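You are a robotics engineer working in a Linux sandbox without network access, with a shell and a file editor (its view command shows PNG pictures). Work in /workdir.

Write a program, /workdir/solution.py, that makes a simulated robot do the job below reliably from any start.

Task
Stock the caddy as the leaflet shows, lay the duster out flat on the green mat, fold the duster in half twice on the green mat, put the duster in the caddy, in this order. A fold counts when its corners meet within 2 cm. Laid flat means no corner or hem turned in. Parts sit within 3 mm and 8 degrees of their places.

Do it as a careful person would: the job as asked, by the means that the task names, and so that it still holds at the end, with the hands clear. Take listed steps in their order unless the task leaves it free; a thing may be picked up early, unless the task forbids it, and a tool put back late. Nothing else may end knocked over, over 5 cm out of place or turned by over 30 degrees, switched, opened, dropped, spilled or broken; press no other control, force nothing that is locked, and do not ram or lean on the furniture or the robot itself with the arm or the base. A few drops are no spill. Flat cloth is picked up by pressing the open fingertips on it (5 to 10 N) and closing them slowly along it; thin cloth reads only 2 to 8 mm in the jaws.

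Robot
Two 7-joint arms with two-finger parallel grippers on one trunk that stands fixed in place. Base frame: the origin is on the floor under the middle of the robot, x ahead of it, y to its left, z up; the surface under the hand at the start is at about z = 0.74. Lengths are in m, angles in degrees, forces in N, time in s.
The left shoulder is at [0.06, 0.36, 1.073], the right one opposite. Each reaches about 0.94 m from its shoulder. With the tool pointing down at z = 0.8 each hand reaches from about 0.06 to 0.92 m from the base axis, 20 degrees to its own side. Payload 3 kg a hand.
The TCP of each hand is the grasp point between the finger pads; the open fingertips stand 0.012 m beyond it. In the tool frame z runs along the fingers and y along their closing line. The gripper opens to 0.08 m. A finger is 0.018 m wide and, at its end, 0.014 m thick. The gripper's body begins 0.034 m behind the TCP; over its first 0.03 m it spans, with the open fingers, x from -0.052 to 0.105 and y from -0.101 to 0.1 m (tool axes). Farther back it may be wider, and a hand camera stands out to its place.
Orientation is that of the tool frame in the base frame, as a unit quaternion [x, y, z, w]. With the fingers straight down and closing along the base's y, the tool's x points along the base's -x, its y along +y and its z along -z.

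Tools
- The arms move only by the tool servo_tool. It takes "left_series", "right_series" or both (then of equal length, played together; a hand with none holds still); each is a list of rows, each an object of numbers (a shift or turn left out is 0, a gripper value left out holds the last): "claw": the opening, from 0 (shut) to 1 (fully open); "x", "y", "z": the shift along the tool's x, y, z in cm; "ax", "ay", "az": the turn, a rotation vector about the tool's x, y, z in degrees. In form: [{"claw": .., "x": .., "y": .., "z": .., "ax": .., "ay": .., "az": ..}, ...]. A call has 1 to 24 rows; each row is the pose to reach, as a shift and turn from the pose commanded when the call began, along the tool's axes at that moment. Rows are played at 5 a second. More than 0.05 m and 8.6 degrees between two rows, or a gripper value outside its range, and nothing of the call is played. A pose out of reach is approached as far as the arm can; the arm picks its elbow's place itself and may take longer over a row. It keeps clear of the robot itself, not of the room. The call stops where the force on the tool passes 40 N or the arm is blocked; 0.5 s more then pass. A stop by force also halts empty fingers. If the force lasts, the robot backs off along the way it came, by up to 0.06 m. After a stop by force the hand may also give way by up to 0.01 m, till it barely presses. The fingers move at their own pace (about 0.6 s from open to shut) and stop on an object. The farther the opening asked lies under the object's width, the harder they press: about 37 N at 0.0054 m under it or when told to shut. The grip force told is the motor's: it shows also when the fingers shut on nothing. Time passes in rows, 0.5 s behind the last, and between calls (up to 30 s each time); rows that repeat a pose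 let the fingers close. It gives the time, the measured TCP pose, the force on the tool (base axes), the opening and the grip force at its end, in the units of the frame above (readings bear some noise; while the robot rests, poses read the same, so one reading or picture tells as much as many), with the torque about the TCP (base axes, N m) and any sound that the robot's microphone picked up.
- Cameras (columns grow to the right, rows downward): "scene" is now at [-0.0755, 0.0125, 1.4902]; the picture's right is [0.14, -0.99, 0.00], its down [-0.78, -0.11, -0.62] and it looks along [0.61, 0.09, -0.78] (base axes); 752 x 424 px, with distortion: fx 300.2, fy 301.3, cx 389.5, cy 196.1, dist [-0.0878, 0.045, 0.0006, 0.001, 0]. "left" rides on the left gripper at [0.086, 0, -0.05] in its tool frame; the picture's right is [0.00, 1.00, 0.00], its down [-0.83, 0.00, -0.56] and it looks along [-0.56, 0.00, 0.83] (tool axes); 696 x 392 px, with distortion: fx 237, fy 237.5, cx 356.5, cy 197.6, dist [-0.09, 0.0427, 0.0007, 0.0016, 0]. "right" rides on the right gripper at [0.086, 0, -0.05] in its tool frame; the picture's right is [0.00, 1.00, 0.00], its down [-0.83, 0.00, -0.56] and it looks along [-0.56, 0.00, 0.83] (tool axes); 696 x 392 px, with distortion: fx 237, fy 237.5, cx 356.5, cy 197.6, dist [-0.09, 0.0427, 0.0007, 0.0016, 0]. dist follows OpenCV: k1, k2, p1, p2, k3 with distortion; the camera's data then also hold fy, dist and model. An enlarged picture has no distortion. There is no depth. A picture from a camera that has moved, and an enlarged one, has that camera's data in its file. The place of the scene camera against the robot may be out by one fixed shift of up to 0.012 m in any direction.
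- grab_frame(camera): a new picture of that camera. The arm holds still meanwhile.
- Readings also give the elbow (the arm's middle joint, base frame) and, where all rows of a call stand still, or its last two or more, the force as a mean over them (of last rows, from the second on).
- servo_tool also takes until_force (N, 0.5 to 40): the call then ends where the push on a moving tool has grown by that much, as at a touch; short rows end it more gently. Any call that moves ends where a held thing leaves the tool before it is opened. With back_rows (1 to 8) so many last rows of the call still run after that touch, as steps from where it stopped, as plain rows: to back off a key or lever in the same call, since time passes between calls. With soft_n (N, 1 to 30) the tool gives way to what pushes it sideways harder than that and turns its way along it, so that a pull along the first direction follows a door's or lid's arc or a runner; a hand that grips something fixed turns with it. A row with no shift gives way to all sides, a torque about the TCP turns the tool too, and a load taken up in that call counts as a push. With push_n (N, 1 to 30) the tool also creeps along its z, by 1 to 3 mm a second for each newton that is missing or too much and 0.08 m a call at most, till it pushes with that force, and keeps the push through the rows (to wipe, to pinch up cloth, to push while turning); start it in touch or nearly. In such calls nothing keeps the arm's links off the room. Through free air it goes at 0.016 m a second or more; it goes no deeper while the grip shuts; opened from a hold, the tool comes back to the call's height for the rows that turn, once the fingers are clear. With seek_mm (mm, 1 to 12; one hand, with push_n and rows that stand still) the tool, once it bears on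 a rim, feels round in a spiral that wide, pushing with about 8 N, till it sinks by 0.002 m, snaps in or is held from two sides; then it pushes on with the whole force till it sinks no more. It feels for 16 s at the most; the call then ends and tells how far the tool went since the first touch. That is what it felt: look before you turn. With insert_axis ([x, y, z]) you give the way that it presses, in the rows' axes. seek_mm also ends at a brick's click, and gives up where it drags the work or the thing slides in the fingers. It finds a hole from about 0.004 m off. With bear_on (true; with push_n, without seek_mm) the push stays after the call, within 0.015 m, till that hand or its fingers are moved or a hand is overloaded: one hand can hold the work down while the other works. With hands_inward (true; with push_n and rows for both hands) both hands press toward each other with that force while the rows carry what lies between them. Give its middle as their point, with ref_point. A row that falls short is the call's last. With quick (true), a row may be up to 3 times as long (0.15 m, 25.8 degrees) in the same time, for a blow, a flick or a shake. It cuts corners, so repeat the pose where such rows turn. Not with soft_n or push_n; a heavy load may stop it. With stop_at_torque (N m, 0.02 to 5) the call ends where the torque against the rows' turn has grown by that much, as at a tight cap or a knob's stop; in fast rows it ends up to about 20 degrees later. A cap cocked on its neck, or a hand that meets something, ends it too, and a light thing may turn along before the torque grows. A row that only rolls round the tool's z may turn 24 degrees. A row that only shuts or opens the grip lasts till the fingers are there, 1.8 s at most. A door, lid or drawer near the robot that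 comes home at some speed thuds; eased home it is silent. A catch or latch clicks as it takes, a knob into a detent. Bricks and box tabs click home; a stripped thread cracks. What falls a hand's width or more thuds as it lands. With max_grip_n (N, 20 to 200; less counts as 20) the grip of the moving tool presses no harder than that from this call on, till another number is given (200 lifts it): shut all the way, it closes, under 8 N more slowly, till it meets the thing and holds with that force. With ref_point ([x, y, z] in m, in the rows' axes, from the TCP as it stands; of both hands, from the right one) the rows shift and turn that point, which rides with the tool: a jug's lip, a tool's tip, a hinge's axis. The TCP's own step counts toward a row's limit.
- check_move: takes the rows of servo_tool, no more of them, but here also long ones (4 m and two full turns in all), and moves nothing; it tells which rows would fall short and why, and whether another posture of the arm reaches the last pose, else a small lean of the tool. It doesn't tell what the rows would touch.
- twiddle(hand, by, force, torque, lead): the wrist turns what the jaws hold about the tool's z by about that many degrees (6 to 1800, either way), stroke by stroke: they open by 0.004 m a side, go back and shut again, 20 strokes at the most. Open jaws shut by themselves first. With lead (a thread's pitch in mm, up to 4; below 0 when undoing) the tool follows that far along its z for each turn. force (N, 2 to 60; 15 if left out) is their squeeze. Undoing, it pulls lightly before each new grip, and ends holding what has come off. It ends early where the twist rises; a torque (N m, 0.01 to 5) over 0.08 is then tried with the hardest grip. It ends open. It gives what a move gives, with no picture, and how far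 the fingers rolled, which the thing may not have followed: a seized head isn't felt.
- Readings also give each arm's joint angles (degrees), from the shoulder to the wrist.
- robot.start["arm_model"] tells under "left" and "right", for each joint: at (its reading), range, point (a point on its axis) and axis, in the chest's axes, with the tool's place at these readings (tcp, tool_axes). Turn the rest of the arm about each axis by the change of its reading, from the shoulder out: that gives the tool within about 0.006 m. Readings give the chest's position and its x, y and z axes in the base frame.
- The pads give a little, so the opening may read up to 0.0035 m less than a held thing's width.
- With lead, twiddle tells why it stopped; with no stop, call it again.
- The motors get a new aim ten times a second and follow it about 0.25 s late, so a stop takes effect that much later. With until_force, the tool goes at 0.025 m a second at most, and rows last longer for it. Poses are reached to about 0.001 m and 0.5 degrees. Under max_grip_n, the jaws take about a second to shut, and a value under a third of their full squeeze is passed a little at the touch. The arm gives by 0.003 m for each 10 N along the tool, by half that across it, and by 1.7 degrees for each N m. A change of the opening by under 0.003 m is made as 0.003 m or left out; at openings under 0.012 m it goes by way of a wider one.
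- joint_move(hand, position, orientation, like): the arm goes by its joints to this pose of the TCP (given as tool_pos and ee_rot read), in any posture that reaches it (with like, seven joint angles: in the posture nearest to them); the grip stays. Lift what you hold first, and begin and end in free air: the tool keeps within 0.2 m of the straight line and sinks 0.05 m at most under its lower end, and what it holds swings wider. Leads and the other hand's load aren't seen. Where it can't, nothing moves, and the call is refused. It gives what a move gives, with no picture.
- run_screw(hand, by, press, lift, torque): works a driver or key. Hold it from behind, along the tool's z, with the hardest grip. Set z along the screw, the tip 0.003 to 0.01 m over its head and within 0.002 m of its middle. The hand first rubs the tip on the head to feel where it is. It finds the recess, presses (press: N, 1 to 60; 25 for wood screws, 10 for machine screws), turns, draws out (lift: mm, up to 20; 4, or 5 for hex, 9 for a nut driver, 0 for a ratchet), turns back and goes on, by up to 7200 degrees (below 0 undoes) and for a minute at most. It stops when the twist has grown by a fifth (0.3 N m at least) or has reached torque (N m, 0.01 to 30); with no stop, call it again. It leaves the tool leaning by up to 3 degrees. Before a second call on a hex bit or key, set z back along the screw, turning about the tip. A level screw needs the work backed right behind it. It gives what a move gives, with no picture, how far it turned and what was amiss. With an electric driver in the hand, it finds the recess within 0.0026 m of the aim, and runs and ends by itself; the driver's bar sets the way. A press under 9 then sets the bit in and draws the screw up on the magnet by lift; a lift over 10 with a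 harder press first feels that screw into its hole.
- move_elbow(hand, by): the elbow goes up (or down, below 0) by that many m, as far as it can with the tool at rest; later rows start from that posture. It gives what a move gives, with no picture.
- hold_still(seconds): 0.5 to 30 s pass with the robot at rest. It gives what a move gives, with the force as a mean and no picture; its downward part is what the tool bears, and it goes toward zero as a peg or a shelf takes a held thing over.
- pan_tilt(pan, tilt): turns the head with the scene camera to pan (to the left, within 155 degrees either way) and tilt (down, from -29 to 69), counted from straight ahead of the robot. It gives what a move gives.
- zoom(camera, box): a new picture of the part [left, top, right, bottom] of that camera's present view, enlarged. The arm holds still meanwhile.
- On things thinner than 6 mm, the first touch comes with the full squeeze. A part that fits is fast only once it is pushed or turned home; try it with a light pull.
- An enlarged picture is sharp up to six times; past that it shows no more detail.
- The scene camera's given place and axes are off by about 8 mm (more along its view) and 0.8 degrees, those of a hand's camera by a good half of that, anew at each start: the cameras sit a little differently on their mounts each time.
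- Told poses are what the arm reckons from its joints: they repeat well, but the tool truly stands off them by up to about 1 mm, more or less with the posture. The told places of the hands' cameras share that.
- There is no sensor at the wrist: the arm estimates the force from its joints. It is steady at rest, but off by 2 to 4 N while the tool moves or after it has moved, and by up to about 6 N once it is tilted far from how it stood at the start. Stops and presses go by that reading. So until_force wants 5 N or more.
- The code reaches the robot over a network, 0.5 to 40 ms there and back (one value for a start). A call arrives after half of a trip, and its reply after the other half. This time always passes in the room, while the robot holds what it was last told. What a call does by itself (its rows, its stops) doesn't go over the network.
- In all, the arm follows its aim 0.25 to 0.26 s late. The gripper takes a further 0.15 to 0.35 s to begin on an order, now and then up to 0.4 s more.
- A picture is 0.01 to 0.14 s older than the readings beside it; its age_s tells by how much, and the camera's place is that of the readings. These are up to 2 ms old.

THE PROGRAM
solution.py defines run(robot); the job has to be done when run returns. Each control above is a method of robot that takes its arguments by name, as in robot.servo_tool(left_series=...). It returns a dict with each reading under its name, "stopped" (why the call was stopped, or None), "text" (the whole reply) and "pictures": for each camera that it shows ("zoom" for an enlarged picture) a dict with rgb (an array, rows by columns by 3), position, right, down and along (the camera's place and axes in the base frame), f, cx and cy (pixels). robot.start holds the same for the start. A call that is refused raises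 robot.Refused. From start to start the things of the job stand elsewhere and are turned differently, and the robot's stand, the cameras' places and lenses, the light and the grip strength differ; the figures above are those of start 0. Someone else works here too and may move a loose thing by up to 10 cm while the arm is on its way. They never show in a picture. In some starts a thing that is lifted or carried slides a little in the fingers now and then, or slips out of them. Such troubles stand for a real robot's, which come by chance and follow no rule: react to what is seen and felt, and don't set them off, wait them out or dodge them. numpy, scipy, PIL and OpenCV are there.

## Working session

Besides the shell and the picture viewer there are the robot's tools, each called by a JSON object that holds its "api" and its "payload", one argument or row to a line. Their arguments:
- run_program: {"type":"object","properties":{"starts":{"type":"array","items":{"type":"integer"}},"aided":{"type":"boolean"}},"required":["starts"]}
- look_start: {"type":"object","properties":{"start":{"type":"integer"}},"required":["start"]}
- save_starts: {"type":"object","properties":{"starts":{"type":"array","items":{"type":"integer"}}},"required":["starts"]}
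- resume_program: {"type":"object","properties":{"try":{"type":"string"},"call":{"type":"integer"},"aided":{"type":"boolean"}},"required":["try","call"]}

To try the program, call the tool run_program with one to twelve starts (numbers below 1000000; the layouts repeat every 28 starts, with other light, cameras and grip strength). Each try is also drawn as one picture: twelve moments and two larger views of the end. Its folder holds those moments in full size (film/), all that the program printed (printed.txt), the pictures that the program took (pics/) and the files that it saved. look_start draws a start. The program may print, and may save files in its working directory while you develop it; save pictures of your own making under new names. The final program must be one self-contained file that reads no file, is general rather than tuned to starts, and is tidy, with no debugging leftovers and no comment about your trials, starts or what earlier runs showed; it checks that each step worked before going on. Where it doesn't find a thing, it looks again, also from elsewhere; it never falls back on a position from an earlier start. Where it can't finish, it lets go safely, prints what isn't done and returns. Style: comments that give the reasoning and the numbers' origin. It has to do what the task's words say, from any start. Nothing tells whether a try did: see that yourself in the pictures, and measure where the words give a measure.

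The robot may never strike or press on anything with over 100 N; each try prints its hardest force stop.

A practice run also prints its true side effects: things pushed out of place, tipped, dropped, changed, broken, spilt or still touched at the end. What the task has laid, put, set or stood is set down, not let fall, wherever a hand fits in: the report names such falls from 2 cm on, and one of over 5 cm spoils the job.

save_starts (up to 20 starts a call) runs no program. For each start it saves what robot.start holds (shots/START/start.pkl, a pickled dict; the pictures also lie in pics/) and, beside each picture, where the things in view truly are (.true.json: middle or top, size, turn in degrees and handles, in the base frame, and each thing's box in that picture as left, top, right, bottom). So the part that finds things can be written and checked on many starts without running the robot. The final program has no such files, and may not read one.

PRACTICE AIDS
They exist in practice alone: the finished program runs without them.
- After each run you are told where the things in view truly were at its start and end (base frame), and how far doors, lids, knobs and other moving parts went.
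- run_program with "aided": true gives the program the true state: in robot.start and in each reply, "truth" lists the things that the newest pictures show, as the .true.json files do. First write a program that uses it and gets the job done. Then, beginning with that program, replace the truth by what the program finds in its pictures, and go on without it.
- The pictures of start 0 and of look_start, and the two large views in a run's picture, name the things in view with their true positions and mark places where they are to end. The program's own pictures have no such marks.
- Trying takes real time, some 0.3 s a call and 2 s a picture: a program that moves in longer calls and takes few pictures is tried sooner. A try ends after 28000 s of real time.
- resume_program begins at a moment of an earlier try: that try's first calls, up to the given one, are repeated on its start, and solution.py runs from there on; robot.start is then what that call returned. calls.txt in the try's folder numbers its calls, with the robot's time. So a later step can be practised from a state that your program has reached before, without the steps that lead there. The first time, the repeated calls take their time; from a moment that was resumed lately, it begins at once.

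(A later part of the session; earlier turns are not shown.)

```bash
cd /workdir && sed -n 301,600p src/65_duster.py; cat dev/w1.py
```

```text
        moves = [(0.1 * (0.5 + tip.chance) + (self.setbacks % 3 == 2 or self.misses // 4 % 2), [tip], KITE) for tip in tips]
        for a, b in itertools.combinations([] if self.creases else tips, 2):
            apart = length(a.point - b.point)
            if apart > SIDE + 0.015:
                moves.append((0.25 * (a.chance * b.chance + max(a.chance, b.chance)), [a, b], TRIANGLE))
            elif apart > 0.16 and self.outcome is not KITE:
                moves.append((a.chance * b.chance * min(1, (apart / 0.21) ** 2), [a, b], SQUARE))
        return (self.by_tips(chosen, outcome) for _, chosen, outcome in sorted(moves, key=lambda move: -move[0]))

    def by_tips(self, tips, outcome):
        """A move: the ways of gripping these tips, the outcome, and how far the hands may draw apart."""
        grips = [tip_grips(tip, 0.006 * (self.misses % 2), self.creases) for tip in tips]
        ways = sorted(itertools.product(range(4), repeat=len(tips)), key=sum)
        return [[options[i] for options, i in zip(grips, picked)] for picked in ways], outcome, 0.0 if outcome is KITE else DIAGONAL_SPAN + 0.015

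    def feasible(self, moves):
        """Those of the moves that the arms can make, each with the first of its grips that come easily."""
        for choices, outcome, widest in moves:
            costs = self.rate([[stations(grip) for grip in grips] for grips in choices])[0]
            best = np.argmin(costs + 0.5 * np.arange(len(costs)) + 100 * (costs > self.LIMIT))
            if costs[best] <= self.LIMIT:
                cost, place, hands = self.plan_lay(choices[best], outcome, widest)
                if cost <= self.LIMIT:
                    yield choices[best], hands, place, outcome, widest

    def spread(self):
        """One move towards laying the duster flat; after every two misses, the next best one."""
        self.rounds = self.rounds + 1 if self.shape.area > 0.75 * SIDE ** 2 else 0
        moves = itertools.chain(self.hem_moves() if self.rounds else [], self.tip_moves())
        plans = list(itertools.islice(self.feasible(moves), self.misses // 2 % 2 + 1))
        if not plans:
            raise Unfinished("the duster lies out of reach")
        self.look(self.lay(*plans[-1]))

    def lay(self, grips, hands, place, outcome, widest):
        """Lift the duster, draw the hands apart till it is taut, and lay it down in one drawn-out
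        move. Returns where it should lie."""
        rig, onward = self.rig, way(place[0])
        if not self.take(grips, hands):
            return self.shape.middle

        def stretch(first, last, slack=0.0):
            return closer({hand: path[first:last] for hand, path, _ in hands}, slack)

        # If one hand loses it high up, the other still lays it down, drawn out.
        lifted = self.carry(stretch(1, 4), 0.15, ease=4, rest=4)
        if not lifted and (rig.pose(hands[0][0])[0][2] < 0.15 or all(self.has_cloth(hand) for hand, _, _ in hands)):
            self.put_back(hands)
            self.misses += 2
            return self.shape.middle
        slack = 0.0
        if len(hands) == 2:
            rig.glide(stretch(3, 5), 0.012, ease=1, until_force=5)
            slack = max(0.0, min(outcome.span, widest) - length(rig.pose("left")[0] - rig.pose("right")[0]))
        self.carry(stretch(5, None, slack), 0.11, ease=3)
        self.held, self.outcome, self.creases = np.array([rig.pose(hand)[0][:2] for hand, _, _ in hands]), outcome, []
        self.setbacks += outcome is SQUARE or self.setbacks % 3 == 2
        self.let_go([hand for hand, _, _ in hands], hem_stroke(onward, 0.01) if outcome is SQUARE else [at(0.037 * onward, 0)] if outcome is KITE else [])
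        return place[2]

    # Mending it where it lies.

    def reach(self, points, closings, opening):
        """Take a hand along these (xy, z) with the first of the closing lines that comes easily.
        Returns the hand, or None if neither can."""
        rig, points = self.rig, [(points[0][0], SKIM + 0.08), (points[0][0], SKIM + 0.012), *points]
        costs, picks = self.rate([[[station(xy, z, line) for xy, z in points]] for line in closings], opening)
        best = np.argmin(costs + 0.3 * np.arange(len(costs)))
        (hand, path, posture), = picks[best]
        if costs[best] > self.LIMIT or not rig.travel(hand, path[0], posture, opening=opening):
            return None
        rig.glide({hand: path[1:2]}, 0.15)
        rig.glide({hand: path[2:]}, 0.04, ease=1)
        return hand

    def leave(self, hand):
        if hand:
            p, R = self.rig.pose(hand)
            self.rig.glide({hand: [(at(p, SKIM + 0.08), R)]}, 0.12)

    def smooth(self):
        """Stroke outwards, just over the cloth, wherever a hem or a corner may lie turned in on top."""
        shape, low = self.shape, SKIM - 0.0005
        for k in np.flatnonzero(shape.lengths < SIDE - 0.003):
            along, missing = unit(shape.sides[k]), SIDE + 0.005 - shape.lengths[k]
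            for corner, outward in ((shape.corners[k], -along), (shape.corners[k - 3], along)):
                edge = corner + 0.05 * leftward(along)
                ends = [(edge - (missing + 0.02) * outward, low), (edge + (missing + 0.01) * outward, low)]
                self.leave(self.reach(ends, heading(outward) + np.array([90, 65, 115, 40, 140]), 0.06))
        for k in np.flatnonzero(shape.shortfalls > 0.0085):
            corner, outward = shape.corners[k], unit(shape.corners[k] - shape.middle)
            ends = [(corner - (2 * shape.shortfalls[k] + 0.03) * outward, low), (corner + 0.008 * outward, low)]
            self.leave(self.reach(ends, heading(outward) + np.array([0, 30, -30, 60, -60, 90]), 0.002))

    def draw_onto_mat(self):
        """Press on the side that is to lead and draw the duster till it lies well within the mat."""
        shape, limit = self.shape, MAT_HALF - 0.008
        shift = np.maximum(0, -limit - shape.outline.min(0)) - np.maximum(0, shape.outline.max(0) - limit)
        start = shape.middle + 0.1 * unit(shift)
        self.leave(self.reach([(start, SKIM), (start, PRESS), (start + shift, PRESS)], heading(shift) + np.array([90, 65, 115, 40, 140]), 0.07))

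    def peel(self):
        """Where a triangle's two halves cover each other, so do the corners at its apex, and a pinch
        would take both. A fingertip draws the upper one back."""
        shape, outward = self.shape, leftward(unit(self.held[1] - self.held[0]))
        outward *= np.sign((shape.middle - self.held[0]) @ outward)
        start, low = shape.outline[np.argmax(shape.outline @ outward)] - 0.04 * outward, PRESS + 1.6 * PRESSED_LAYER
        self.leave(self.reach([(start, SKIM + LAYER), (start, low), (start - 0.045 * outward, low)], heading(outward) + np.arange(0, 180, 30), 0.002))

    def flaws(self):
        """By how many times its allowance the worst of the flaws is out.

        With its thickness, the flat duster shows 5 mm larger than it is, and so 4 % in area. A hem that
        stands on edge takes 10 mm or more off that. A corner that only curls up stays within 9 mm of where
        the hems meet; one that is turned in doesn't."""
        shape = self.shape
        return max((1.04 - shape.area / SIDE ** 2) / 0.037, (SIDE + 0.005 - shape.lengths.min()) / 0.012, shape.shortfalls.max() / 0.0105)

    def overhang(self):
        return (np.abs(self.shape.outline) - MAT_HALF).max()

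    def flat(self):
        return self.flaws() <= 1 and self.overhang() <= 0

    def mend(self):
        """Smooth the duster for as long as that helps, and draw it onto the mat. True if it lies flat there."""
        before = np.inf
        while self.shape.area > 0.84 * SIDE ** 2 and 0.82 < self.flaws() < 0.85 * before:
            before = self.flaws()
            self.smooth()
            self.look(self.shape.middle)
        for _ in range(2):
            if self.flaws() <= 1 and self.overhang() > 0 and (np.ptp(self.shape.outline, axis=0) < 2 * MAT_HALF - 0.006).all():
                self.draw_onto_mat()
                self.look(self.shape.middle)
        return self.flat()

    def lay_flat(self):
        for _ in range(40):
            if self.shape.area > 0.75 * SIDE ** 2:
                self.setbacks = 0
            if not self.misses and self.mend():
                return
            if self.outcome is TRIANGLE and self.shape.area < 0.535 * SIDE ** 2 and self.misses % 2 == 0:
                self.peel()
                self.look(self.shape.middle)
            self.spread()
        raise Unfinished("the duster won't lie flat")

    # Folding it.

    def fold(self, choices, pause, stroke):
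        """Make the fold that comes easiest. Each choice has grips with their waypoints, the ways the
        creases will face, and a penalty. The hands rest before the waypoint `pause`.
        False if the arms can't do it."""
        costs, picks = self.rate([[stations(grip, steps) for grip, steps in moves] for moves, _, _ in choices])
        order = [i for i in np.argsort(costs + [penalty for _, _, penalty in choices]) if costs[i] <= self.LIMIT]
        if not order:
            self.misses += 1
            return False
        best = order[self.misses // 2 % len(order)]
        (moves, creases, _), hands, middle = choices[best], picks[best], self.shape.middle
        if self.take([grip for grip, _ in moves], hands):
            paths = {hand: path for hand, path, _ in hands}
            if self.carry({hand: path[1:pause] for hand, path in paths.items()}, 0.1, ease=4, rest=4):
                if pause:
                    self.carry({hand: path[pause:] for hand, path in paths.items()}, 0.08, ease=3)
                self.let_go(paths, *stroke(creases[-1]))
                self.creases, middle = creases, np.mean([path[-1][0][:2] for path in paths.values()], 0)
            else:
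                self.put_back(hands)
        self.look(middle)
        return True

    def from_hem(self, point):
        """How far the point is from the hem that was held last, whose corners tend to curl up."""
        return 0.0 if self.held is None else length(point - self.held.mean(0))

    def fold_first(self):
        """Both hands pinch up the middle line, so that the halves hang level with each other, and lay
        them down together. The half that lay ahead ends underneath."""
        shape, choices, opening = self.shape, [], 0.044
        for k, ahead, back in itertools.product(range(4), (0.04, 0.075), (0.19, 0.15)):
            # As in laying it out: (distance before the end, height), first dragging and then with slack.
            steps = [(ahead, 0.05), (0.1, 0.14), (back, 0.145), (back, 0.135), (back - 0.02, 0.118), (0.07, 0.095), (0.045, 0.075), (0.03, 0.06), (LEAN, SKIM + RAISED)]
            a, b = shape.middles[k - 1], shape.middles[k - 3]
            line, moves = unit(b - a), []
            onward = -leftward(line)
            for end, inward in ((a, line), (b, -line)):
                grip = Grip(end + 0.0234 * inward, onward, opening)
                moves.append((grip, [(grip.point + (ahead - before) * onward - 0.001 * inward, z, 0) for before, z in steps]))
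            if back - 0.17 < shape.middle @ onward + ahead < 0.125:
                choices.append((moves, [onward], 40 * (0.19 - back) + 10 * ahead - 20 * self.from_hem(shape.middles[k])))
        return self.fold(choices, 4, lambda crease: (hem_stroke(crease, LEAN),))

    def fold_second(self):
        """One hand carries a short edge, both layers of it, over onto the other.

        It takes the edge near the corners, so that they don't hang down and turn in. Its arch is high
        and it tilts, so that the fingertips don't crease the cloth, and it lets go from on high."""
        shape, choices, hold = self.shape, [], TUNE["hold2"]
        crease = shape.facing(self.creases[0])
        arch = [(0.06, 0.036, 0), (0.2, 0.065, 0.3), (0.4, 0.082, 0.8), (0.6, 0.078, 1), (0.8, 0.062, 1), (1, 0.05, 1)]   # shares of the way and the tilt; height
        for k, tilt in itertools.product(((crease + 1) % 4, (crease + 3) % 4), (35, 20, 0)):
            start, end = (shape.middles[i] + TUNE["bias2"] * self.creases[0] for i in (k, k - 2))
            onward = unit(end - start)
            grip = hem_grip(shape.nearest(start), leftward(unit(shape.sides[k])), hold)
            goal = end - (hold + TUNE["short2"] - TIP * math.sin(math.radians(tilt))) * onward
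            choices.append(([(grip, [(grip.point + (goal - grip.point) * share, z, 0, part * tilt) for share, z, part in arch])], [self.creases[0], -onward],
                            2 * onward[1] - 20 * self.from_hem(start) + 0.25 * (35 - tilt)))
        return self.fold(choices, None, lambda crease: ([at(-0.02 * crease, 0.005)], 0.025))

    def open_corner(self):
        """Where the four corners lie on each other, and how much higher that is than on the mat."""
        shape = self.shape
        return shape.corners[np.argmin(shape.corners @ sum(self.creases))], self.stocking.caddy.floor(shape.middle) - MAT_TOP

    def skim(self):
        """Skim over the top layer towards the corners: that lays it down and draws it straight."""
        (corner, floor), (first, second) = self.open_corner(), self.creases
        outward, end, high = unit(-0.2 * first - second), corner + 0.012 * first, SKIM + floor + 0.005
        self.leave(self.reach([(end - 0.07 * outward, high), (end, high)], heading(outward) + np.array([90, 60, 120, 30, 150, 15, 165, 0]), 0.004))

    def press(self, opening, squeeze):
        (corner, floor), inward = self.open_corner(), unit(sum(self.creases))
        spot, low = corner + (0.016 + opening / 2) * inward, PRESS + floor + 3 * PRESSED_LAYER + 0.0005
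        hand = self.reach([(spot, low + 0.01), (spot, low)], heading(inward) + np.array([0, 22, -22, 45, -45]), opening)
        if hand:
            self.rig.set_opening([hand], opening - squeeze, 5)
        self.leave(hand)

    def neat(self, long, leeway=0.0):
        """Whether the outline is a rectangle, half the duster's size wide and this long. Its thickness
        adds 3 mm, and edges that miss each other by 2 cm add 1 cm more."""
        shape, sizes = self.shape, np.array([SIDE / 2, long]) + 0.003
        return (np.abs(np.sort(shape.lengths) - np.repeat(sizes, 2)).max() < 0.011 + leeway
                and abs(shape.area - sizes.prod()) / sizes.sum() < 0.0035 + leeway / 2)

    def fold_twice(self):
        """True once the duster lies on the mat in four even layers."""
        for _ in range(10):
            if len(self.creases) == 2:
                self.finish("after2")
                return self.neat(SIDE / 2) and self.overhang() <= 0
            if not ((self.neat(SIDE) and self.fold_second()) if self.creases else (self.flat() and self.fold_first())):
                break
        return False

    def finish(self, key):
        for name, *arguments in TUNE[key]:
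            getattr(self, name)(*arguments)
            self.look(self.shape.middle)

    # Putting it away.

    def stow(self):
        """Take the folded duster by the middle of a folded edge and draw it over the rim into the tray.
        It trails behind the hand, so that all its layers keep their places. False if the arms can't."""
        shape, caddy, hold, choices = self.shape, self.stocking.caddy, TUNE["hold3"], []
        onward, low, top = way(caddy.turn + 90), SKIM + FELT - MAT_TOP + 3 * LAYER, 0.129 - hold
        end = caddy.place(caddy.TRAY_MIDDLE - [0.015, 0], 0)[:2] + (SIDE / 4 - hold + 0.018) * onward
        for crease, penalty in zip(self.creases, (0.6, 0)):
            k = shape.facing(crease)
            inward = leftward(unit(shape.sides[k]))
            grip = hem_grip(shape.nearest(shape.middles[k]), inward, hold)
            # A Bezier curve that leaves the way the edge faces and meets the rim squarely.
            knots = np.array([grip.point, grip.point - 0.06 * inward, end - 0.2 * onward, end - 0.13 * onward])
            steps = [(grip.point - 0.004 * inward, 0.032, 0)]
            for t in (0.2, 0.4, 0.6, 0.8, 1):
                lead = [(1 - t) ** 2, 2 * t * (1 - t), t * t] @ np.diff(knots, axis=0)
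                xy = [(1 - t) ** 3, 3 * t * (1 - t) ** 2, 3 * t * t * (1 - t), t ** 3] @ knots
                turn = steps[-1][2] + wrap(heading(lead) - heading(-inward) - steps[-1][2])
                steps.append((xy, top if (end - xy) @ onward < 0.24 else 0.038, turn))
            steps += [(end - before * onward, z, turn) for before, z in ((0.09, top - 0.005), (0.03, low + 0.008), (0, low))]
            choices.append(([(grip, steps)], [way(heading(each) + turn) for each in self.creases], penalty - 2 * crease @ onward))
        return self.fold(choices, None, lambda crease: ())

    def put_away(self):
        """True once the duster lies in the tray, still folded."""
        for _ in range(5):
            if self.stocking.caddy.in_tray(self.shape.outline, -0.004).all():
                self.finish("after3")
                return self.neat(SIDE / 2, 0.01)
            if not self.neat(SIDE / 2, 0.004):
                return False
            self.stocking.follow_caddy()
            if not self.stow():
                raise Unfinished("the hands can't get into the tray")
        return False


TUNE = dict(hold2=0.028, bias2=-0.02, short2=0.01, hold3=0.034, after2=[("skim",)], after3=[("skim",)])
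import os
def variant():
    for i in range(1000):
        try: os.mkdir("/workdir/ctr/%d" % i); return i
        except FileExistsError: pass
DEV = dict(cap=850, scap=420, lenient=True, stock=True)
def noted(name):
    f = getattr(Duster, name)
    def g(self, *a):
        log("        " + name, *a); return f(self, *a)
    setattr(Duster, name, g)
for name in ("smooth", "peel", "draw_onto_mat", "put_away"): noted(name)
_reach = Duster.reach
def reach_(self, *a):
    r = _reach(self, *a)
    if r is None: log("        no reach")
    return r
Duster.reach = reach_
_spread = Duster.spread
def spread_(self):
    if self.rig.last["t"] > DEV["cap"]: raise Unfinished("time cap")
    return _spread(self)
Duster.spread = spread_
def stack(d, tag):
    if not thing(d.rig, "duster"): return
    K = corners(d.rig) * 1000; D = K[:, None] - K; u, v = d.creases; A = K[d.order]
    log("RESULT %s gap %d (%d) " % (tag, np.linalg.norm(D, axis=2).max(), np.linalg.norm(D[..., :2], axis=2).max()) + ' '.join('(%d,%d,z%d)' % ((a - A[0])[:2] @ u, (a - A[0])[:2] @ v, a[2]) for a in A), "area %.3f" % (d.shape.area / SIDE ** 2), (d.shape.lengths * 1000).round().astype(int).tolist(), (d.shape.shortfalls * 1000).round().astype(int).tolist())
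_lf = Duster.lay_flat
def lf(self):
    _lf(self); log("FLAT", self.rig.n)
    if thing(self.rig, "duster"): F = corners(self.rig)[:, :2]; self.F = F - F.mean(0)
Duster.lay_flat = lf
_f0 = Duster.fold
def f0(self, *a):
    n = self.creases; r = _f0(self, *a)
    if self.creases is not n:
        if len(n) < 2: log("FOLD%d" % len(self.creases), self.rig.n, self.creases[-1])
        if len(n) == 1 and hasattr(self, "F"):
            u, v = self.creases; self.order = np.argsort([(3 if p @ u > 0 else 2) if p @ v > 0 else (0 if p @ u > 0 else 1) for p in self.F])
        if len(n): stack(self, "fold2" if len(n) == 1 else "stow")
    return r
Duster.fold = f0
def finish(self, key):
    for name, *arguments in TUNE[key]:
        getattr(self, name)(*arguments); self.look(self.shape.middle); stack(self, "  %s%s" % (name, arguments or ""))
if "TUNE" in globals() and "after2" in TUNE: Duster.finish = finish
_neat = Duster.neat
def neat(self, *a):
    r = _neat(self, *a)
    if not r: log("RESULT NOT NEAT", a, "area %.3f" % (self.shape.area / SIDE ** 2), (self.shape.lengths * 1000).round())
    return r or DEV["lenient"]
Duster.neat = neat
_srun = Stocking.run
def srun(self):
    try:
        if not DEV["stock"]: raise Unfinished("skipped")
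        _srun(self); log("STOCKED t %.0f" % self.rig.last["t"])
    except Unfinished as e:
        log("STOCKING FAILED", e); print("stocking failed:", e)
        if len(self.rig.loads[self.hand]): self.put_down(self.held.part)
        if self.caddy is None: self.survey()
        self.seated = list(PARTS); self.set_caddy(self.caddy)
Stocking.run = srun
_appr = Stocking.approach
def appr(self, placed):
    if self.rig.last["t"] > DEV["scap"]: raise Unfinished("time cap")
    return _appr(self, placed)
Stocking.approach = appr
_cal = calibrate
def calibrate(rig, hand, move_mat):
    r = _cal(rig, hand, move_mat); log("fine" if move_mat else "second", rig.origin, heading(rig.axes[:, 0]), rig.mounts[hand]); return r
_run = run
def run(robot):
    try:
        lines = open("/workdir/dev/variants.txt").read().strip().split("\n"); V = variant() % len(lines); log("VARIANT", V, lines[V]); v = eval("dict(%s)" % lines[V]); DEV.update(v)
        if "TUNE" in globals(): TUNE.update(v)
        for t in robot.start.get("truth") or []:
            if t["name"] in NAMES: TRUTH[t["name"]] = t
        _run(robot)
    finally: dump(); log("real %.0f" % (time.time() - T0))
```

```bash
cd /workdir && for s in 6 8; do echo "=== $s"; awk '/STOCKING FAILED/{print; exit} {print}' runs/080_start$s/log.txt | cut -c1-220 | grep -n "" | sed -n '1,200p' | grep -v "polish\|wax\|humid" | tail -60; done
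```

```text
=== 6
37:   call 79 servo_tool | stopped in row 13 (left hand): the force on the tool changed by as much as was asked; the commanded pose now lies on the row's line, as far along as t [('left', [113.0, 314.0, 64.0], [0.0, 0.0, 0.
43:        in hand score 1.00 moved [-2.6  0.7  1.3] turned 0.3
45:        in hand score 1.00 moved [ 0.4 -0.2 -0. ] turned 0.2
47:   call 98 servo_tool | stopped in row 13 (left hand): the force on the tool changed by as much as was asked; the commanded pose now lies on the row's line, as far along as t [('left', [113.0, 282.0, 66.0], [0.0, -1.0, 0
50: 170.6 best_place brass slide -> [-81. 449.  -0.] score 0.72 up True err [-3.   1.3 -0.3] tilt 0 
51: 170.6 approach brass slide -> [-81. 449.  -0.] score 0.72 up True err [-3.   1.3 -0.3] tilt 0 
52:   call 109 servo_tool | stopped in row 4 (left hand): the held thing left the tool; the commanded pose is now the measured one [('left', [-81.0, 449.0, 82.0], [0.0, -2.0, -2.0])]
53: 181.5 grasp brass slide -> False 
54: 201.1 best_place brass slide -> [-80. 447.  -0.] score 0.56 up True err [-0.9  0.3 -0.3] tilt 0 
55: 201.1 best_place graphite tube -> [185. 359.   2.] score 0.79 up True err [-0.8  1.2  2. ] tilt 0 
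56: 201.1 survey  -> None 
57: 212.5 best_place brass slide -> [-79. 450.  -0.] score 0.58 up True err [-0.3  3.1 -0.2] tilt 0 
58: 212.5 approach brass slide -> [-79. 450.  -0.] score 0.58 up True err [-0.3  3.1 -0.2] tilt 0 
59: 219.9 grasp brass slide -> True 
60:   call 132 servo_tool | heard: thud stopped in row 4 (left hand): the held thing left the tool; the commanded pose is now the measured one [('left', [75.0, 261.0, 190.0], [-1.0, -0.0, -1.0])]
61: 229.8 insert brass slide -> False 
62: 247.3 best_place brass slide -> [ 21. 281.  22.] score 0.78 up False err [-0.5  0.4  4.1] tilt 90 
63: 247.3 best_place graphite tube -> [185. 359.   2.] score 0.80 up True err [-1.1  1.2  2.1] tilt 0 
64: 247.3 survey  -> None 
65: 255.8 best_place brass slide -> [ 22. 280.  19.] score 0.72 up False err [ 0.4 -1.2  0.9] tilt 90 
66: 255.8 approach brass slide -> [ 22. 280.  19.] score 0.72 up False err [ 0.4 -1.2  0.9] tilt 90 
67:   call 154 servo_tool | stopped in row 4 (left hand): the held thing left the tool; the commanded pose is now the measured one [('left', [-27.0, 281.0, 53.0], [-1.0, -1.0, -1.0])]
68: 269.9 grasp brass slide -> False 
69: 269.9 stand_up brass slide -> False 
70: 282.5 best_place brass slide -> [-40. 277.  21.] score 0.55 up False err [0.3 1.5 4.5] tilt 90 
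71: 282.5 best_place graphite tube -> [186. 360.   2.] score 0.80 up True err [-0.1  1.9  2.1] tilt 0 
72: 282.5 survey  -> None 
73: 291.3 best_place brass slide -> [-39. 274.  19.] score 0.90 up False err [ 0.8 -0.8  1.3] tilt 90 
74: 291.3 approach brass slide -> [-39. 274.  19.] score 0.90 up False err [ 0.8 -0.8  1.3] tilt 90 
75:   call 173 servo_tool | stopped in row 5 (left hand): the force on the tool changed by as much as was asked; the commanded pose now lies on the row's line, as far along as th [('left', [10.0, 274.0, 44.0], [-0.0, -1.0, 
76: 302.4 grasp brass slide -> False 
77: 302.4 stand_up brass slide -> False 
78: 319.0 best_place brass slide -> [-40. 276.  21.] score 0.51 up False err [0.2 1.2 3.9] tilt 90 
79: 319.0 best_place graphite tube -> [186. 360.   2.] score 0.84 up True err [0.2 1.5 1.5] tilt 0 
80: 319.0 survey  -> None 
81: 329.2 best_place brass slide -> [-39. 275.  19.] score 0.81 up False err [ 1.2 -0.1  0.9] tilt 90 
82: 329.2 approach brass slide -> [-39. 275.  19.] score 0.81 up False err [ 1.2 -0.1  0.9] tilt 90 
83:   call 193 servo_tool | stopped in row 6 (left hand): the force on the tool changed by as much as was asked; the commanded pose now lies on the row's line, as far along as th [('left', [10.0, 274.0, 42.0], [1.0, 0.0, 0.
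84: 340.0 grasp brass slide -> False 
85: 340.0 stand_up brass slide -> False 
86: 356.6 best_place brass slide -> [-40. 276.  22.] score 0.52 up False err [-0.1  1.3  4.1] tilt 90 
87: 356.6 best_place graphite tube -> [186. 360.   2.] score 0.84 up True err [-0.1  1.8  1.7] tilt 0 
88: 356.6 survey  -> None 
89: 366.8 best_place brass slide -> [-39. 274.  19.] score 0.92 up False err [ 0.8 -0.7  1.1] tilt 90 
90: 366.8 approach brass slide -> [-39. 274.  19.] score 0.92 up False err [ 0.8 -0.7  1.1] tilt 90 
91:   call 213 servo_tool | stopped in row 6 (left hand): the force on the tool changed by as much as was asked; the commanded pose now lies on the row's line, as far along as th [('left', [10.0, 274.0, 42.0], [-0.0, 0.0, 2
92: 377.8 grasp brass slide -> False 
93: 377.8 stand_up brass slide -> False 
94: 394.3 best_place brass slide -> [-40. 276.  21.] score 0.51 up False err [0.1 1.2 3.4] tilt 90 
95: 394.3 best_place graphite tube -> [186. 360.   1.] score 0.86 up True err [0.3 1.7 1.4] tilt 0 
96: 394.3 survey  -> None 
97: 404.8 best_place brass slide -> [-39. 275.  19.] score 0.82 up False err [0.6 0.  1. ] tilt 90 
98: 404.8 approach brass slide -> [-39. 275.  19.] score 0.82 up False err [0.6 0.  1. ] tilt 90 
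99:   call 233 servo_tool | stopped in row 5 (left hand): the force on the tool changed by as much as was asked; the commanded pose now lies on the row's line, as far along as th [('left', [10.0, 276.0, 43.0], [-0.0, 0.0, 1
100: 415.9 grasp brass slide -> False 
101: 415.9 stand_up brass slide -> False 
102: 432.6 best_place brass slide -> [-40. 276.  21.] score 0.52 up False err [0.1 1.2 3.5] tilt 90 
103: 432.6 best_place graphite tube -> [186. 360.   2.] score 0.84 up True err [0.4 1.6 1.6] tilt 0 
104: 432.6 survey  -> None 
105:STOCKING FAILED time cap
=== 8
69:   call 142 servo_tool | stopped in row 3 (left hand): the force on the tool changed by as much as was asked; the commanded pose now lies on the row's line, as far along as th [('left', [112.0, 249.0, 81.0], [-1.0, 1.0, 
70:        in hand score 0.99 moved [ 0.2 -0.1  0.2] turned 0.1
71: 205.7 measure brass slide -> True foot-hole [-0.1 -0.4  7.1] tilt 0.4 grip -0.9 err [-1.   1.   0.1] tilt 1
72:   call 148 servo_tool | stopped in row 4 (left hand): the force on the tool changed by as much as was asked; the commanded pose now lies on the row's line, as far along as th [('left', [111.0, 246.0, 82.0], [0.0, -0.0, 
73:        in hand score 1.00 moved [-0.2 -0.   0.2] turned 0.1
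74: 210.2 measure brass slide -> True foot-hole [ 0.3 -0.2  7.1] tilt 0.2 grip -0.7 err [-0.6  1.   0.1] tilt 1
75:   call 154 servo_tool | stopped in row 4 (left hand): the force on the tool changed by as much as was asked; the commanded pose now lies on the row's line, as far along as th [('left', [112.0, 250.0, 81.0], [1.0, -0.0, 
76:   call 159 servo_tool | stopped in row 7 (left hand): the force on the tool changed by as much as was asked; the commanded pose now lies on the row's line, as far along as th [('left', [-48.0, 80.0, 54.0], [-1.0, 1.0, -
77: 227.1 put_down brass slide -> None 
78: 227.1 insert brass slide -> False 
79: 238.6 best_place graphite tube -> [-86. 436.   1.] score 0.74 up True err [-0.8  0.6  1.2] tilt 0 
80: 238.6 survey  -> None 
81: 246.8 best_place brass slide -> [-49.  81.   2.] score 0.38 up True err [-0.7  1.4 -0.1] tilt 0 
82: 246.8 best_place brass slide -> [-49.  81.   2.] score 0.48 up True err [-0.2  1.6  0.2] tilt 0 
83: 246.8 approach brass slide -> [-49.  81.   2.] score 0.48 up True err [-0.2  1.6  0.2] tilt 0 
84:   call 177 servo_tool | left hand out of reach, approached as far as the arm can: row 3 (row 3: joint 1, 7 at its end (1 is at the shoulder); short by 0.005 m and 0.0 degrees [('left', [-49.0, 82.0, 92.0], [-1.0, 0.0, -
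85:   call 178 servo_tool | left hand out of reach, approached as far as the arm can: row 2 (row 2: joint 1, 7 at its end (1 is at the shoulder); short by 0.007 m and 0.0 degrees [('left', [-49.0, 83.0, 89.0], [-3.0, -0.0, 
86: 255.8 grasp brass slide -> False 
87: 273.1 best_place graphite tube -> [-86. 436.   1.] score 0.75 up True err [-1.   0.7  1.1] tilt 0 
88: 273.1 survey  -> None 
89: 280.4 best_place brass slide -> [-49.  81.   2.] score 0.35 up True err [-0.5  1.3 -0.1] tilt 0 
90: 280.4 best_place brass slide -> [-48.  81.   2.] score 0.47 up True err [0.  1.6 0.2] tilt 0 
91: 280.4 approach brass slide -> [-48.  81.   2.] score 0.47 up True err [0.  1.6 0.2] tilt 0 
92:   call 197 servo_tool | left hand out of reach, approached as far as the arm can: row 3 (row 3: joint 1, 7 at its end (1 is at the shoulder); short by 0.004 m and 0.0 degrees [('left', [-48.0, 81.0, 90.0], [-1.0, 0.0, -
93:   call 198 servo_tool | left hand out of reach, approached as far as the arm can: row 2 (row 2: joint 1, 7 at its end (1 is at the shoulder); short by 0.006 m and 0.0 degrees [('left', [-48.0, 82.0, 88.0], [0.0, 0.0, -2
94: 289.2 grasp brass slide -> False 
95: 306.4 best_place graphite tube -> [-86. 436.   1.] score 0.72 up True err [-1.   0.6  1.2] tilt 0 
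96: 306.4 survey  -> None 
97: 313.6 best_place brass slide -> None 
98: 313.6 best_place brass slide -> [-48.  81.   2.] score 0.46 up True err [-0.1  1.4  0.2] tilt 0 
99: 313.6 approach brass slide -> [-48.  81.   2.] score 0.46 up True err [-0.1  1.4  0.2] tilt 0 
100:   call 217 servo_tool | left hand out of reach, approached as far as the arm can: row 3 (row 3: joint 1, 7 at its end (1 is at the shoulder); short by 0.005 m and 0.0 degrees [('left', [-48.0, 82.0, 91.0], [1.0, 0.0, -1
101:   call 218 servo_tool | left hand out of reach, approached as far as the arm can: row 2 (row 2: joint 1, 7 at its end (1 is at the shoulder); short by 0.007 m and 0.0 degrees [('left', [-49.0, 83.0, 88.0], [1.0, -1.0, -
102: 322.5 grasp brass slide -> False 
103: 339.8 best_place graphite tube -> [-86. 436.   1.] score 0.75 up True err [-1.2  1.   1. ] tilt 0 
104: 339.8 survey  -> None 
105: 347.3 best_place brass slide -> [-49.  81.   2.] score 0.36 up True err [-0.6  1.2  0. ] tilt 0 
106: 347.3 best_place brass slide -> [-48.  81.   2.] score 0.45 up True err [-0.   1.5  0.2] tilt 0 
107: 347.3 approach brass slide -> [-48.  81.   2.] score 0.45 up True err [-0.   1.5  0.2] tilt 0 
108:   call 238 servo_tool | left hand out of reach, approached as far as the arm can: row 1 (row 1: joint 1, 7 at its end (1 is at the shoulder); short by 0.007 m and 1.0 degrees [('left', [-49.0, 83.0, 88.0], [2.0, 0.0, -1
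109: 356.0 grasp brass slide -> False 
110: 373.3 best_place graphite tube -> [-86. 436.   1.] score 0.77 up True err [-1.3  0.7  1.1] tilt 0 
111: 373.3 survey  -> None 
112: 380.4 best_place brass slide -> [-49.  81.   2.] score 0.35 up True err [-0.7  1.4 -0.1] tilt 0 
113: 380.4 best_place brass slide -> [-49.  81.   2.] score 0.47 up True err [-0.2  1.6  0.2] tilt 0 
114: 380.4 approach brass slide -> [-49.  81.   2.] score 0.47 up True err [-0.2  1.6  0.2] tilt 0 
115:   call 257 servo_tool | left hand out of reach, approached as far as the arm can: row 3 (row 3: joint 1, 7 at its end (1 is at the shoulder); short by 0.005 m and 0.0 degrees [('left', [-48.0, 82.0, 91.0], [-0.0, 0.0, -
116:   call 258 servo_tool | left hand out of reach, approached as far as the arm can: row 2 (row 2: joint 1, 7 at its end (1 is at the shoulder); short by 0.007 m and 0.0 degrees [('left', [-48.0, 83.0, 89.0], [-0.0, -1.0, 
117: 389.3 grasp brass slide -> False 
118: 406.5 best_place graphite tube -> [-86. 436.   1.] score 0.74 up True err [-1.   0.6  1.3] tilt 0 
119: 406.5 survey  -> None 
120: 413.9 best_place brass slide -> [-49.  81.   2.] score 0.36 up True err [-0.5  1.4 -0.1] tilt 0 
121: 413.9 best_place brass slide -> [-48.  81.   2.] score 0.46 up True err [0.1 1.7 0.2] tilt 0 
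122: 413.9 approach brass slide -> [-48.  81.   2.] score 0.46 up True err [0.1 1.7 0.2] tilt 0 
123:   call 277 servo_tool | left hand out of reach, approached as far as the arm can: row 3 (row 3: joint 1, 7 at its end (1 is at the shoulder); short by 0.004 m and 0.0 degrees [('left', [-48.0, 82.0, 90.0], [-0.0, 1.0, -
124:   call 278 servo_tool | left hand out of reach, approached as far as the arm can: row 2 (row 2: joint 1, 7 at its end (1 is at the shoulder); short by 0.006 m and 0.0 degrees [('left', [-49.0, 83.0, 88.0], [-0.0, -0.0, 
125: 422.3 grasp brass slide -> False 
126: 440.4 best_place graphite tube -> [-86. 436.   1.] score 0.73 up True err [-1.3  0.8  1. ] tilt 0 
127: 440.4 survey  -> None 
128:STOCKING FAILED time cap
```

```bash
cd /workdir && cat dev/s5.py; awk '/STOCKING FAILED/{print; exit} {print}' runs/080_start12/log.txt | cut -c1-220 | tail -50
```

```text
TRUTH = {}
NAMES = [p.name for p in PARTS]
_c2 = Rig.call
def call2(self, name, **k):
    r = _c2(self, name, **k)
    for t in r.get("truth") or []:
        if t["name"] in NAMES + ["duster"]: TRUTH[t["name"]] = t
        if t["name"] == "caddy" and "top" in t: TRUTH["caddy"] = t
    return r
Rig.call = call2
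def tinfo(rig, placed):
    t = TRUTH.get(placed.part.name)
    return "" if t is None else "err %s tilt %s" % (((placed.point(stature(placed.part) / 2) - T(rig, t["centre"])) * 1000).round(1), t.get("tilt"))
def show(r, rig): return "%s score %.2f up %s %s" % ((r.foot * 1000).round(), r.score, r.upright(), tinfo(rig, r)) if isinstance(r, Placed) else r
def traced(name):
    f = getattr(Stocking, name)
    def g(self, *a, **k):
        rig = self.rig; who = getattr(a[0], "part", a[0]).name if a and name != "look_over" else ""
        if name != "best_place": rig.tag = name + " " + who
        r = f(self, *a, **k); extra = ""
        if name == "measure":
            h = self.in_hand(); p = rig.pose(self.hand)[0]; t = TRUTH.get(who); c = TRUTH.get("caddy")
            extra = "foot-hole %s tilt %.1f grip %.1f %s" % (((h.foot - self.caddy.hole(h.part)) * 1000).round(1), np.degrees(np.arccos(min(1, h.axes[2, 2]))), 1000 * (p[2] - h.foot[2] - h.part.grip), tinfo(rig, h))
        log("%6.1f" % rig.last["t"], name, who, "->", show(r, rig), extra); return r
    setattr(Stocking, name, g)
for n in "survey search best_place approach grasp measure insert check_seat stand_up put_down".split(): traced(n)
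_fih = find_in_hand
def find_in_hand(e, v, R, d):
    r = _fih(e, v, R, d); log("        in hand score %.2f moved" % r.score, ((r.foot - e.foot) * 1000).round(1), "turned %.1f" % angle_between(r.axes, e.axes)); return r
VARIANT 0 after2=[("skim",),("press",0.004,0)], after3=[("skim",),("press",0.004,0)]
fine [0.436  0.0179 0.74  ] 0.15539100070799547 [ 0.0056  0.0021 -0.004   0.0042  0.0089 -0.0052]
  37.1 best_place guitar polish bottle -> [189. 334.   1.] score 0.60 up True err [0.3 1.1 0.7] tilt 0 
  37.1 best_place fret oil bottle -> [171. 454.   1.] score 0.73 up True err [0.9 1.6 1.2] tilt 0 
  37.1 best_place string wax stick -> [-135.  480.    1.] score 0.81 up True err [-1.5  1.1  0.7] tilt 0 
  37.1 best_place soundhole humidifier -> [ 83. 459.   1.] score 0.94 up True err [-0.6  1.9  1. ] tilt 0 
  37.1 best_place brass slide -> [-144.  401.   -0.] score 0.52 up True err [-1.6  1.  -0.4] tilt 0 
  37.1 best_place graphite tube -> [-53. 446.   1.] score 0.73 up True err [-0.5  1.   1.1] tilt 0 
  37.1 survey  -> None 
  59.6 best_place guitar polish bottle -> [189. 334.   0.] score 0.77 up True err [0.2 1.1 0.4] tilt 0 
  59.6 approach guitar polish bottle -> [189. 334.   0.] score 0.77 up True err [0.2 1.1 0.4] tilt 0 
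  68.5 grasp guitar polish bottle -> True 
        in hand score 0.87 moved [ 0.2  0.7 -0. ] turned 0.1
  72.2 measure guitar polish bottle -> True foot-hole [-0.3  2.1 30.4] tilt 0.2 grip 0.1 err [0.6 1.1 0.4] tilt 0
        in hand score 0.97 moved [ 0.1 -0.2  0.1] turned 0.1
  73.9 measure guitar polish bottle -> True foot-hole [-0.5 -0.1  7.5] tilt 0.2 grip 0.0 err [-0.4  0.6  0.5] tilt 0
   call 39 servo_tool | stopped in row 13 (left hand): the force on the tool changed by as much as was asked; the commanded pose now lies on the row's line, as far along as t [('left', [112.0, 387.0, 69.0], [-0.0, 2.0, -
  81.5 insert guitar polish bottle -> True 
  81.5 check_seat guitar polish bottle -> True 
  88.8 best_place fret oil bottle -> [170. 452.   0.] score 0.91 up True err [-0.5 -0.1  0.3] tilt 0 
  88.8 approach fret oil bottle -> [170. 452.   0.] score 0.91 up True err [-0.5 -0.1  0.3] tilt 0 
  97.7 grasp fret oil bottle -> True 
   call 52 servo_tool | heard: thud stopped in row 19 (left hand): the held thing left the tool; the commanded pose is now the measured one [('left', [135.0, 486.0, 360.0], [0.0, -1.0, -0.0])]
 105.3 insert fret oil bottle -> False 
STOCKING FAILED the caddy can't be found
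```

```bash
cd /workdir && for f in runs/0[4-8]*_start*/log.txt; do n=$(grep -c "grasp .* -> " $f); if [ $n -gt 0 ]; then echo "$f grasps $n slips $(awk '/STOCKED|STOCKING FAILED|^second/{exit} /left the tool/{c++} END{print c+0}' $f) slides $(grep 'in hand score' $f | awk -F'[][]' '{n=split($2,a," "); if (a[3] < -2.5) c++} END{print c+0}')"; fi; done; sed -n 50,70p runs/080_start8/log.txt | cut -c1-200; ls runs/080_start12/pics | head -60
```

```text
runs/080_start10/log.txt grasps 6 slips 0 slides 0
runs/080_start12/log.txt grasps 2 slips 1 slides 0
runs/080_start13/log.txt grasps 7 slips 0 slides 0
runs/080_start14/log.txt grasps 7 slips 0 slides 1
runs/080_start16/log.txt grasps 6 slips 0 slides 0
runs/080_start17/log.txt grasps 6 slips 0 slides 0
runs/080_start18/log.txt grasps 6 slips 0 slides 0
runs/080_start21/log.txt grasps 6 slips 0 slides 0
runs/080_start22/log.txt grasps 7 slips 1 slides 0
runs/080_start25/log.txt grasps 6 slips 0 slides 0
runs/080_start6/log.txt grasps 11 slips 3 slides 0
runs/080_start8/log.txt grasps 11 slips 0 slides 0
   call 104 servo_tool | stopped in row 13 (left hand): the force on the tool changed by as much as was asked; the commanded pose now lies on the row's line, as far along as t [('left', [111.0, 282.0,
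 169.9 insert soundhole humidifier -> True 
 169.9 check_seat soundhole humidifier -> True 
 172.8 best_place brass slide -> [-61. 475.  -0.] score 0.71 up True err [-1.2  1.2 -0.3] tilt 0 
 172.8 approach brass slide -> [-61. 475.  -0.] score 0.71 up True err [-1.2  1.2 -0.3] tilt 0 
 179.7 grasp brass slide -> True 
        in hand score 0.91 moved [-1.2  0.8  0.5] turned 0.1
 186.0 measure brass slide -> True foot-hole [-2.2  1.4 30.9] tilt 0.3 grip -0.7 err [-1.1  1.7 -0.1] tilt 0
        in hand score 1.00 moved [-0.1 -0.8  0.2] turned 0.3
 188.0 measure brass slide -> True foot-hole [-0.1 -1.2  7.3] tilt 0.5 grip -0.8 err [-0.9  1.4  0.3] tilt 0
   call 124 servo_tool | stopped in row 3 (left hand): the force on the tool changed by as much as was asked; the commanded pose now lies on the row's line, as far along as th [('left', [112.0, 249.0,
        in hand score 1.00 moved [ 0.1 -0.5  0.2] turned 0.2
 192.4 measure brass slide -> True foot-hole [-0.  -1.   7.7] tilt 0.1 grip -0.8 err [-0.9  1.1 -0.3] tilt 1
   call 130 servo_tool | stopped in row 4 (left hand): the force on the tool changed by as much as was asked; the commanded pose now lies on the row's line, as far along as th [('left', [112.0, 249.0,
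        in hand score 1.00 moved [ 0.  -0.1  0.2] turned 0.1
 197.0 measure brass slide -> True foot-hole [ 0.5 -0.   6.6] tilt 0.3 grip -1.2 err [-1.4  1.3  0.6] tilt 1
   call 136 servo_tool | stopped in row 3 (left hand): the force on the tool changed by as much as was asked; the commanded pose now lies on the row's line, as far along as th [('left', [111.0, 247.0,
        in hand score 0.99 moved [-0.3  0.2  0.3] turned 0.1
 201.3 measure brass slide -> True foot-hole [0.3 0.8 7.2] tilt 0.3 grip -0.9 err [-0.8  1.3  0.2] tilt 1
   call 142 servo_tool | stopped in row 3 (left hand): the force on the tool changed by as much as was asked; the commanded pose now lies on the row's line, as far along as th [('left', [112.0, 249.0,
        in hand score 0.99 moved [ 0.2 -0.1  0.2] turned 0.1
000_left.json
000_left.png
000_right.json
000_right.png
000_scene.json
000_scene.png
007_left.json
007_left.png
009_left.json
009_left.png
012_left.json
012_left.png
014_left.json
014_left.png
017_left.json
017_left.png
019_left.json
019_left.png
020_zoom.json
020_zoom.png
023_left.json
023_left.png
024_zoom.json
024_zoom.png
026_left.json
026_left.png
027_zoom.json
027_zoom.png
030_left.json
030_left.png
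033_left.json
033_left.png
034_zoom.json
034_zoom.png
042_left.json
042_left.png
043_zoom.json
043_zoom.png
045_left.json
045_left.png
046_zoom.json
046_zoom.png
052_left.json
052_left.png
053_zoom.json
053_zoom.png
057_left.json
057_left.png
058_zoom.json
058_zoom.png
071_left.json
071_left.png
072_zoom.json
072_zoom.png
074_left.json
074_left.png
075_zoom.json
075_zoom.png
078_left.json
078_left.png
```

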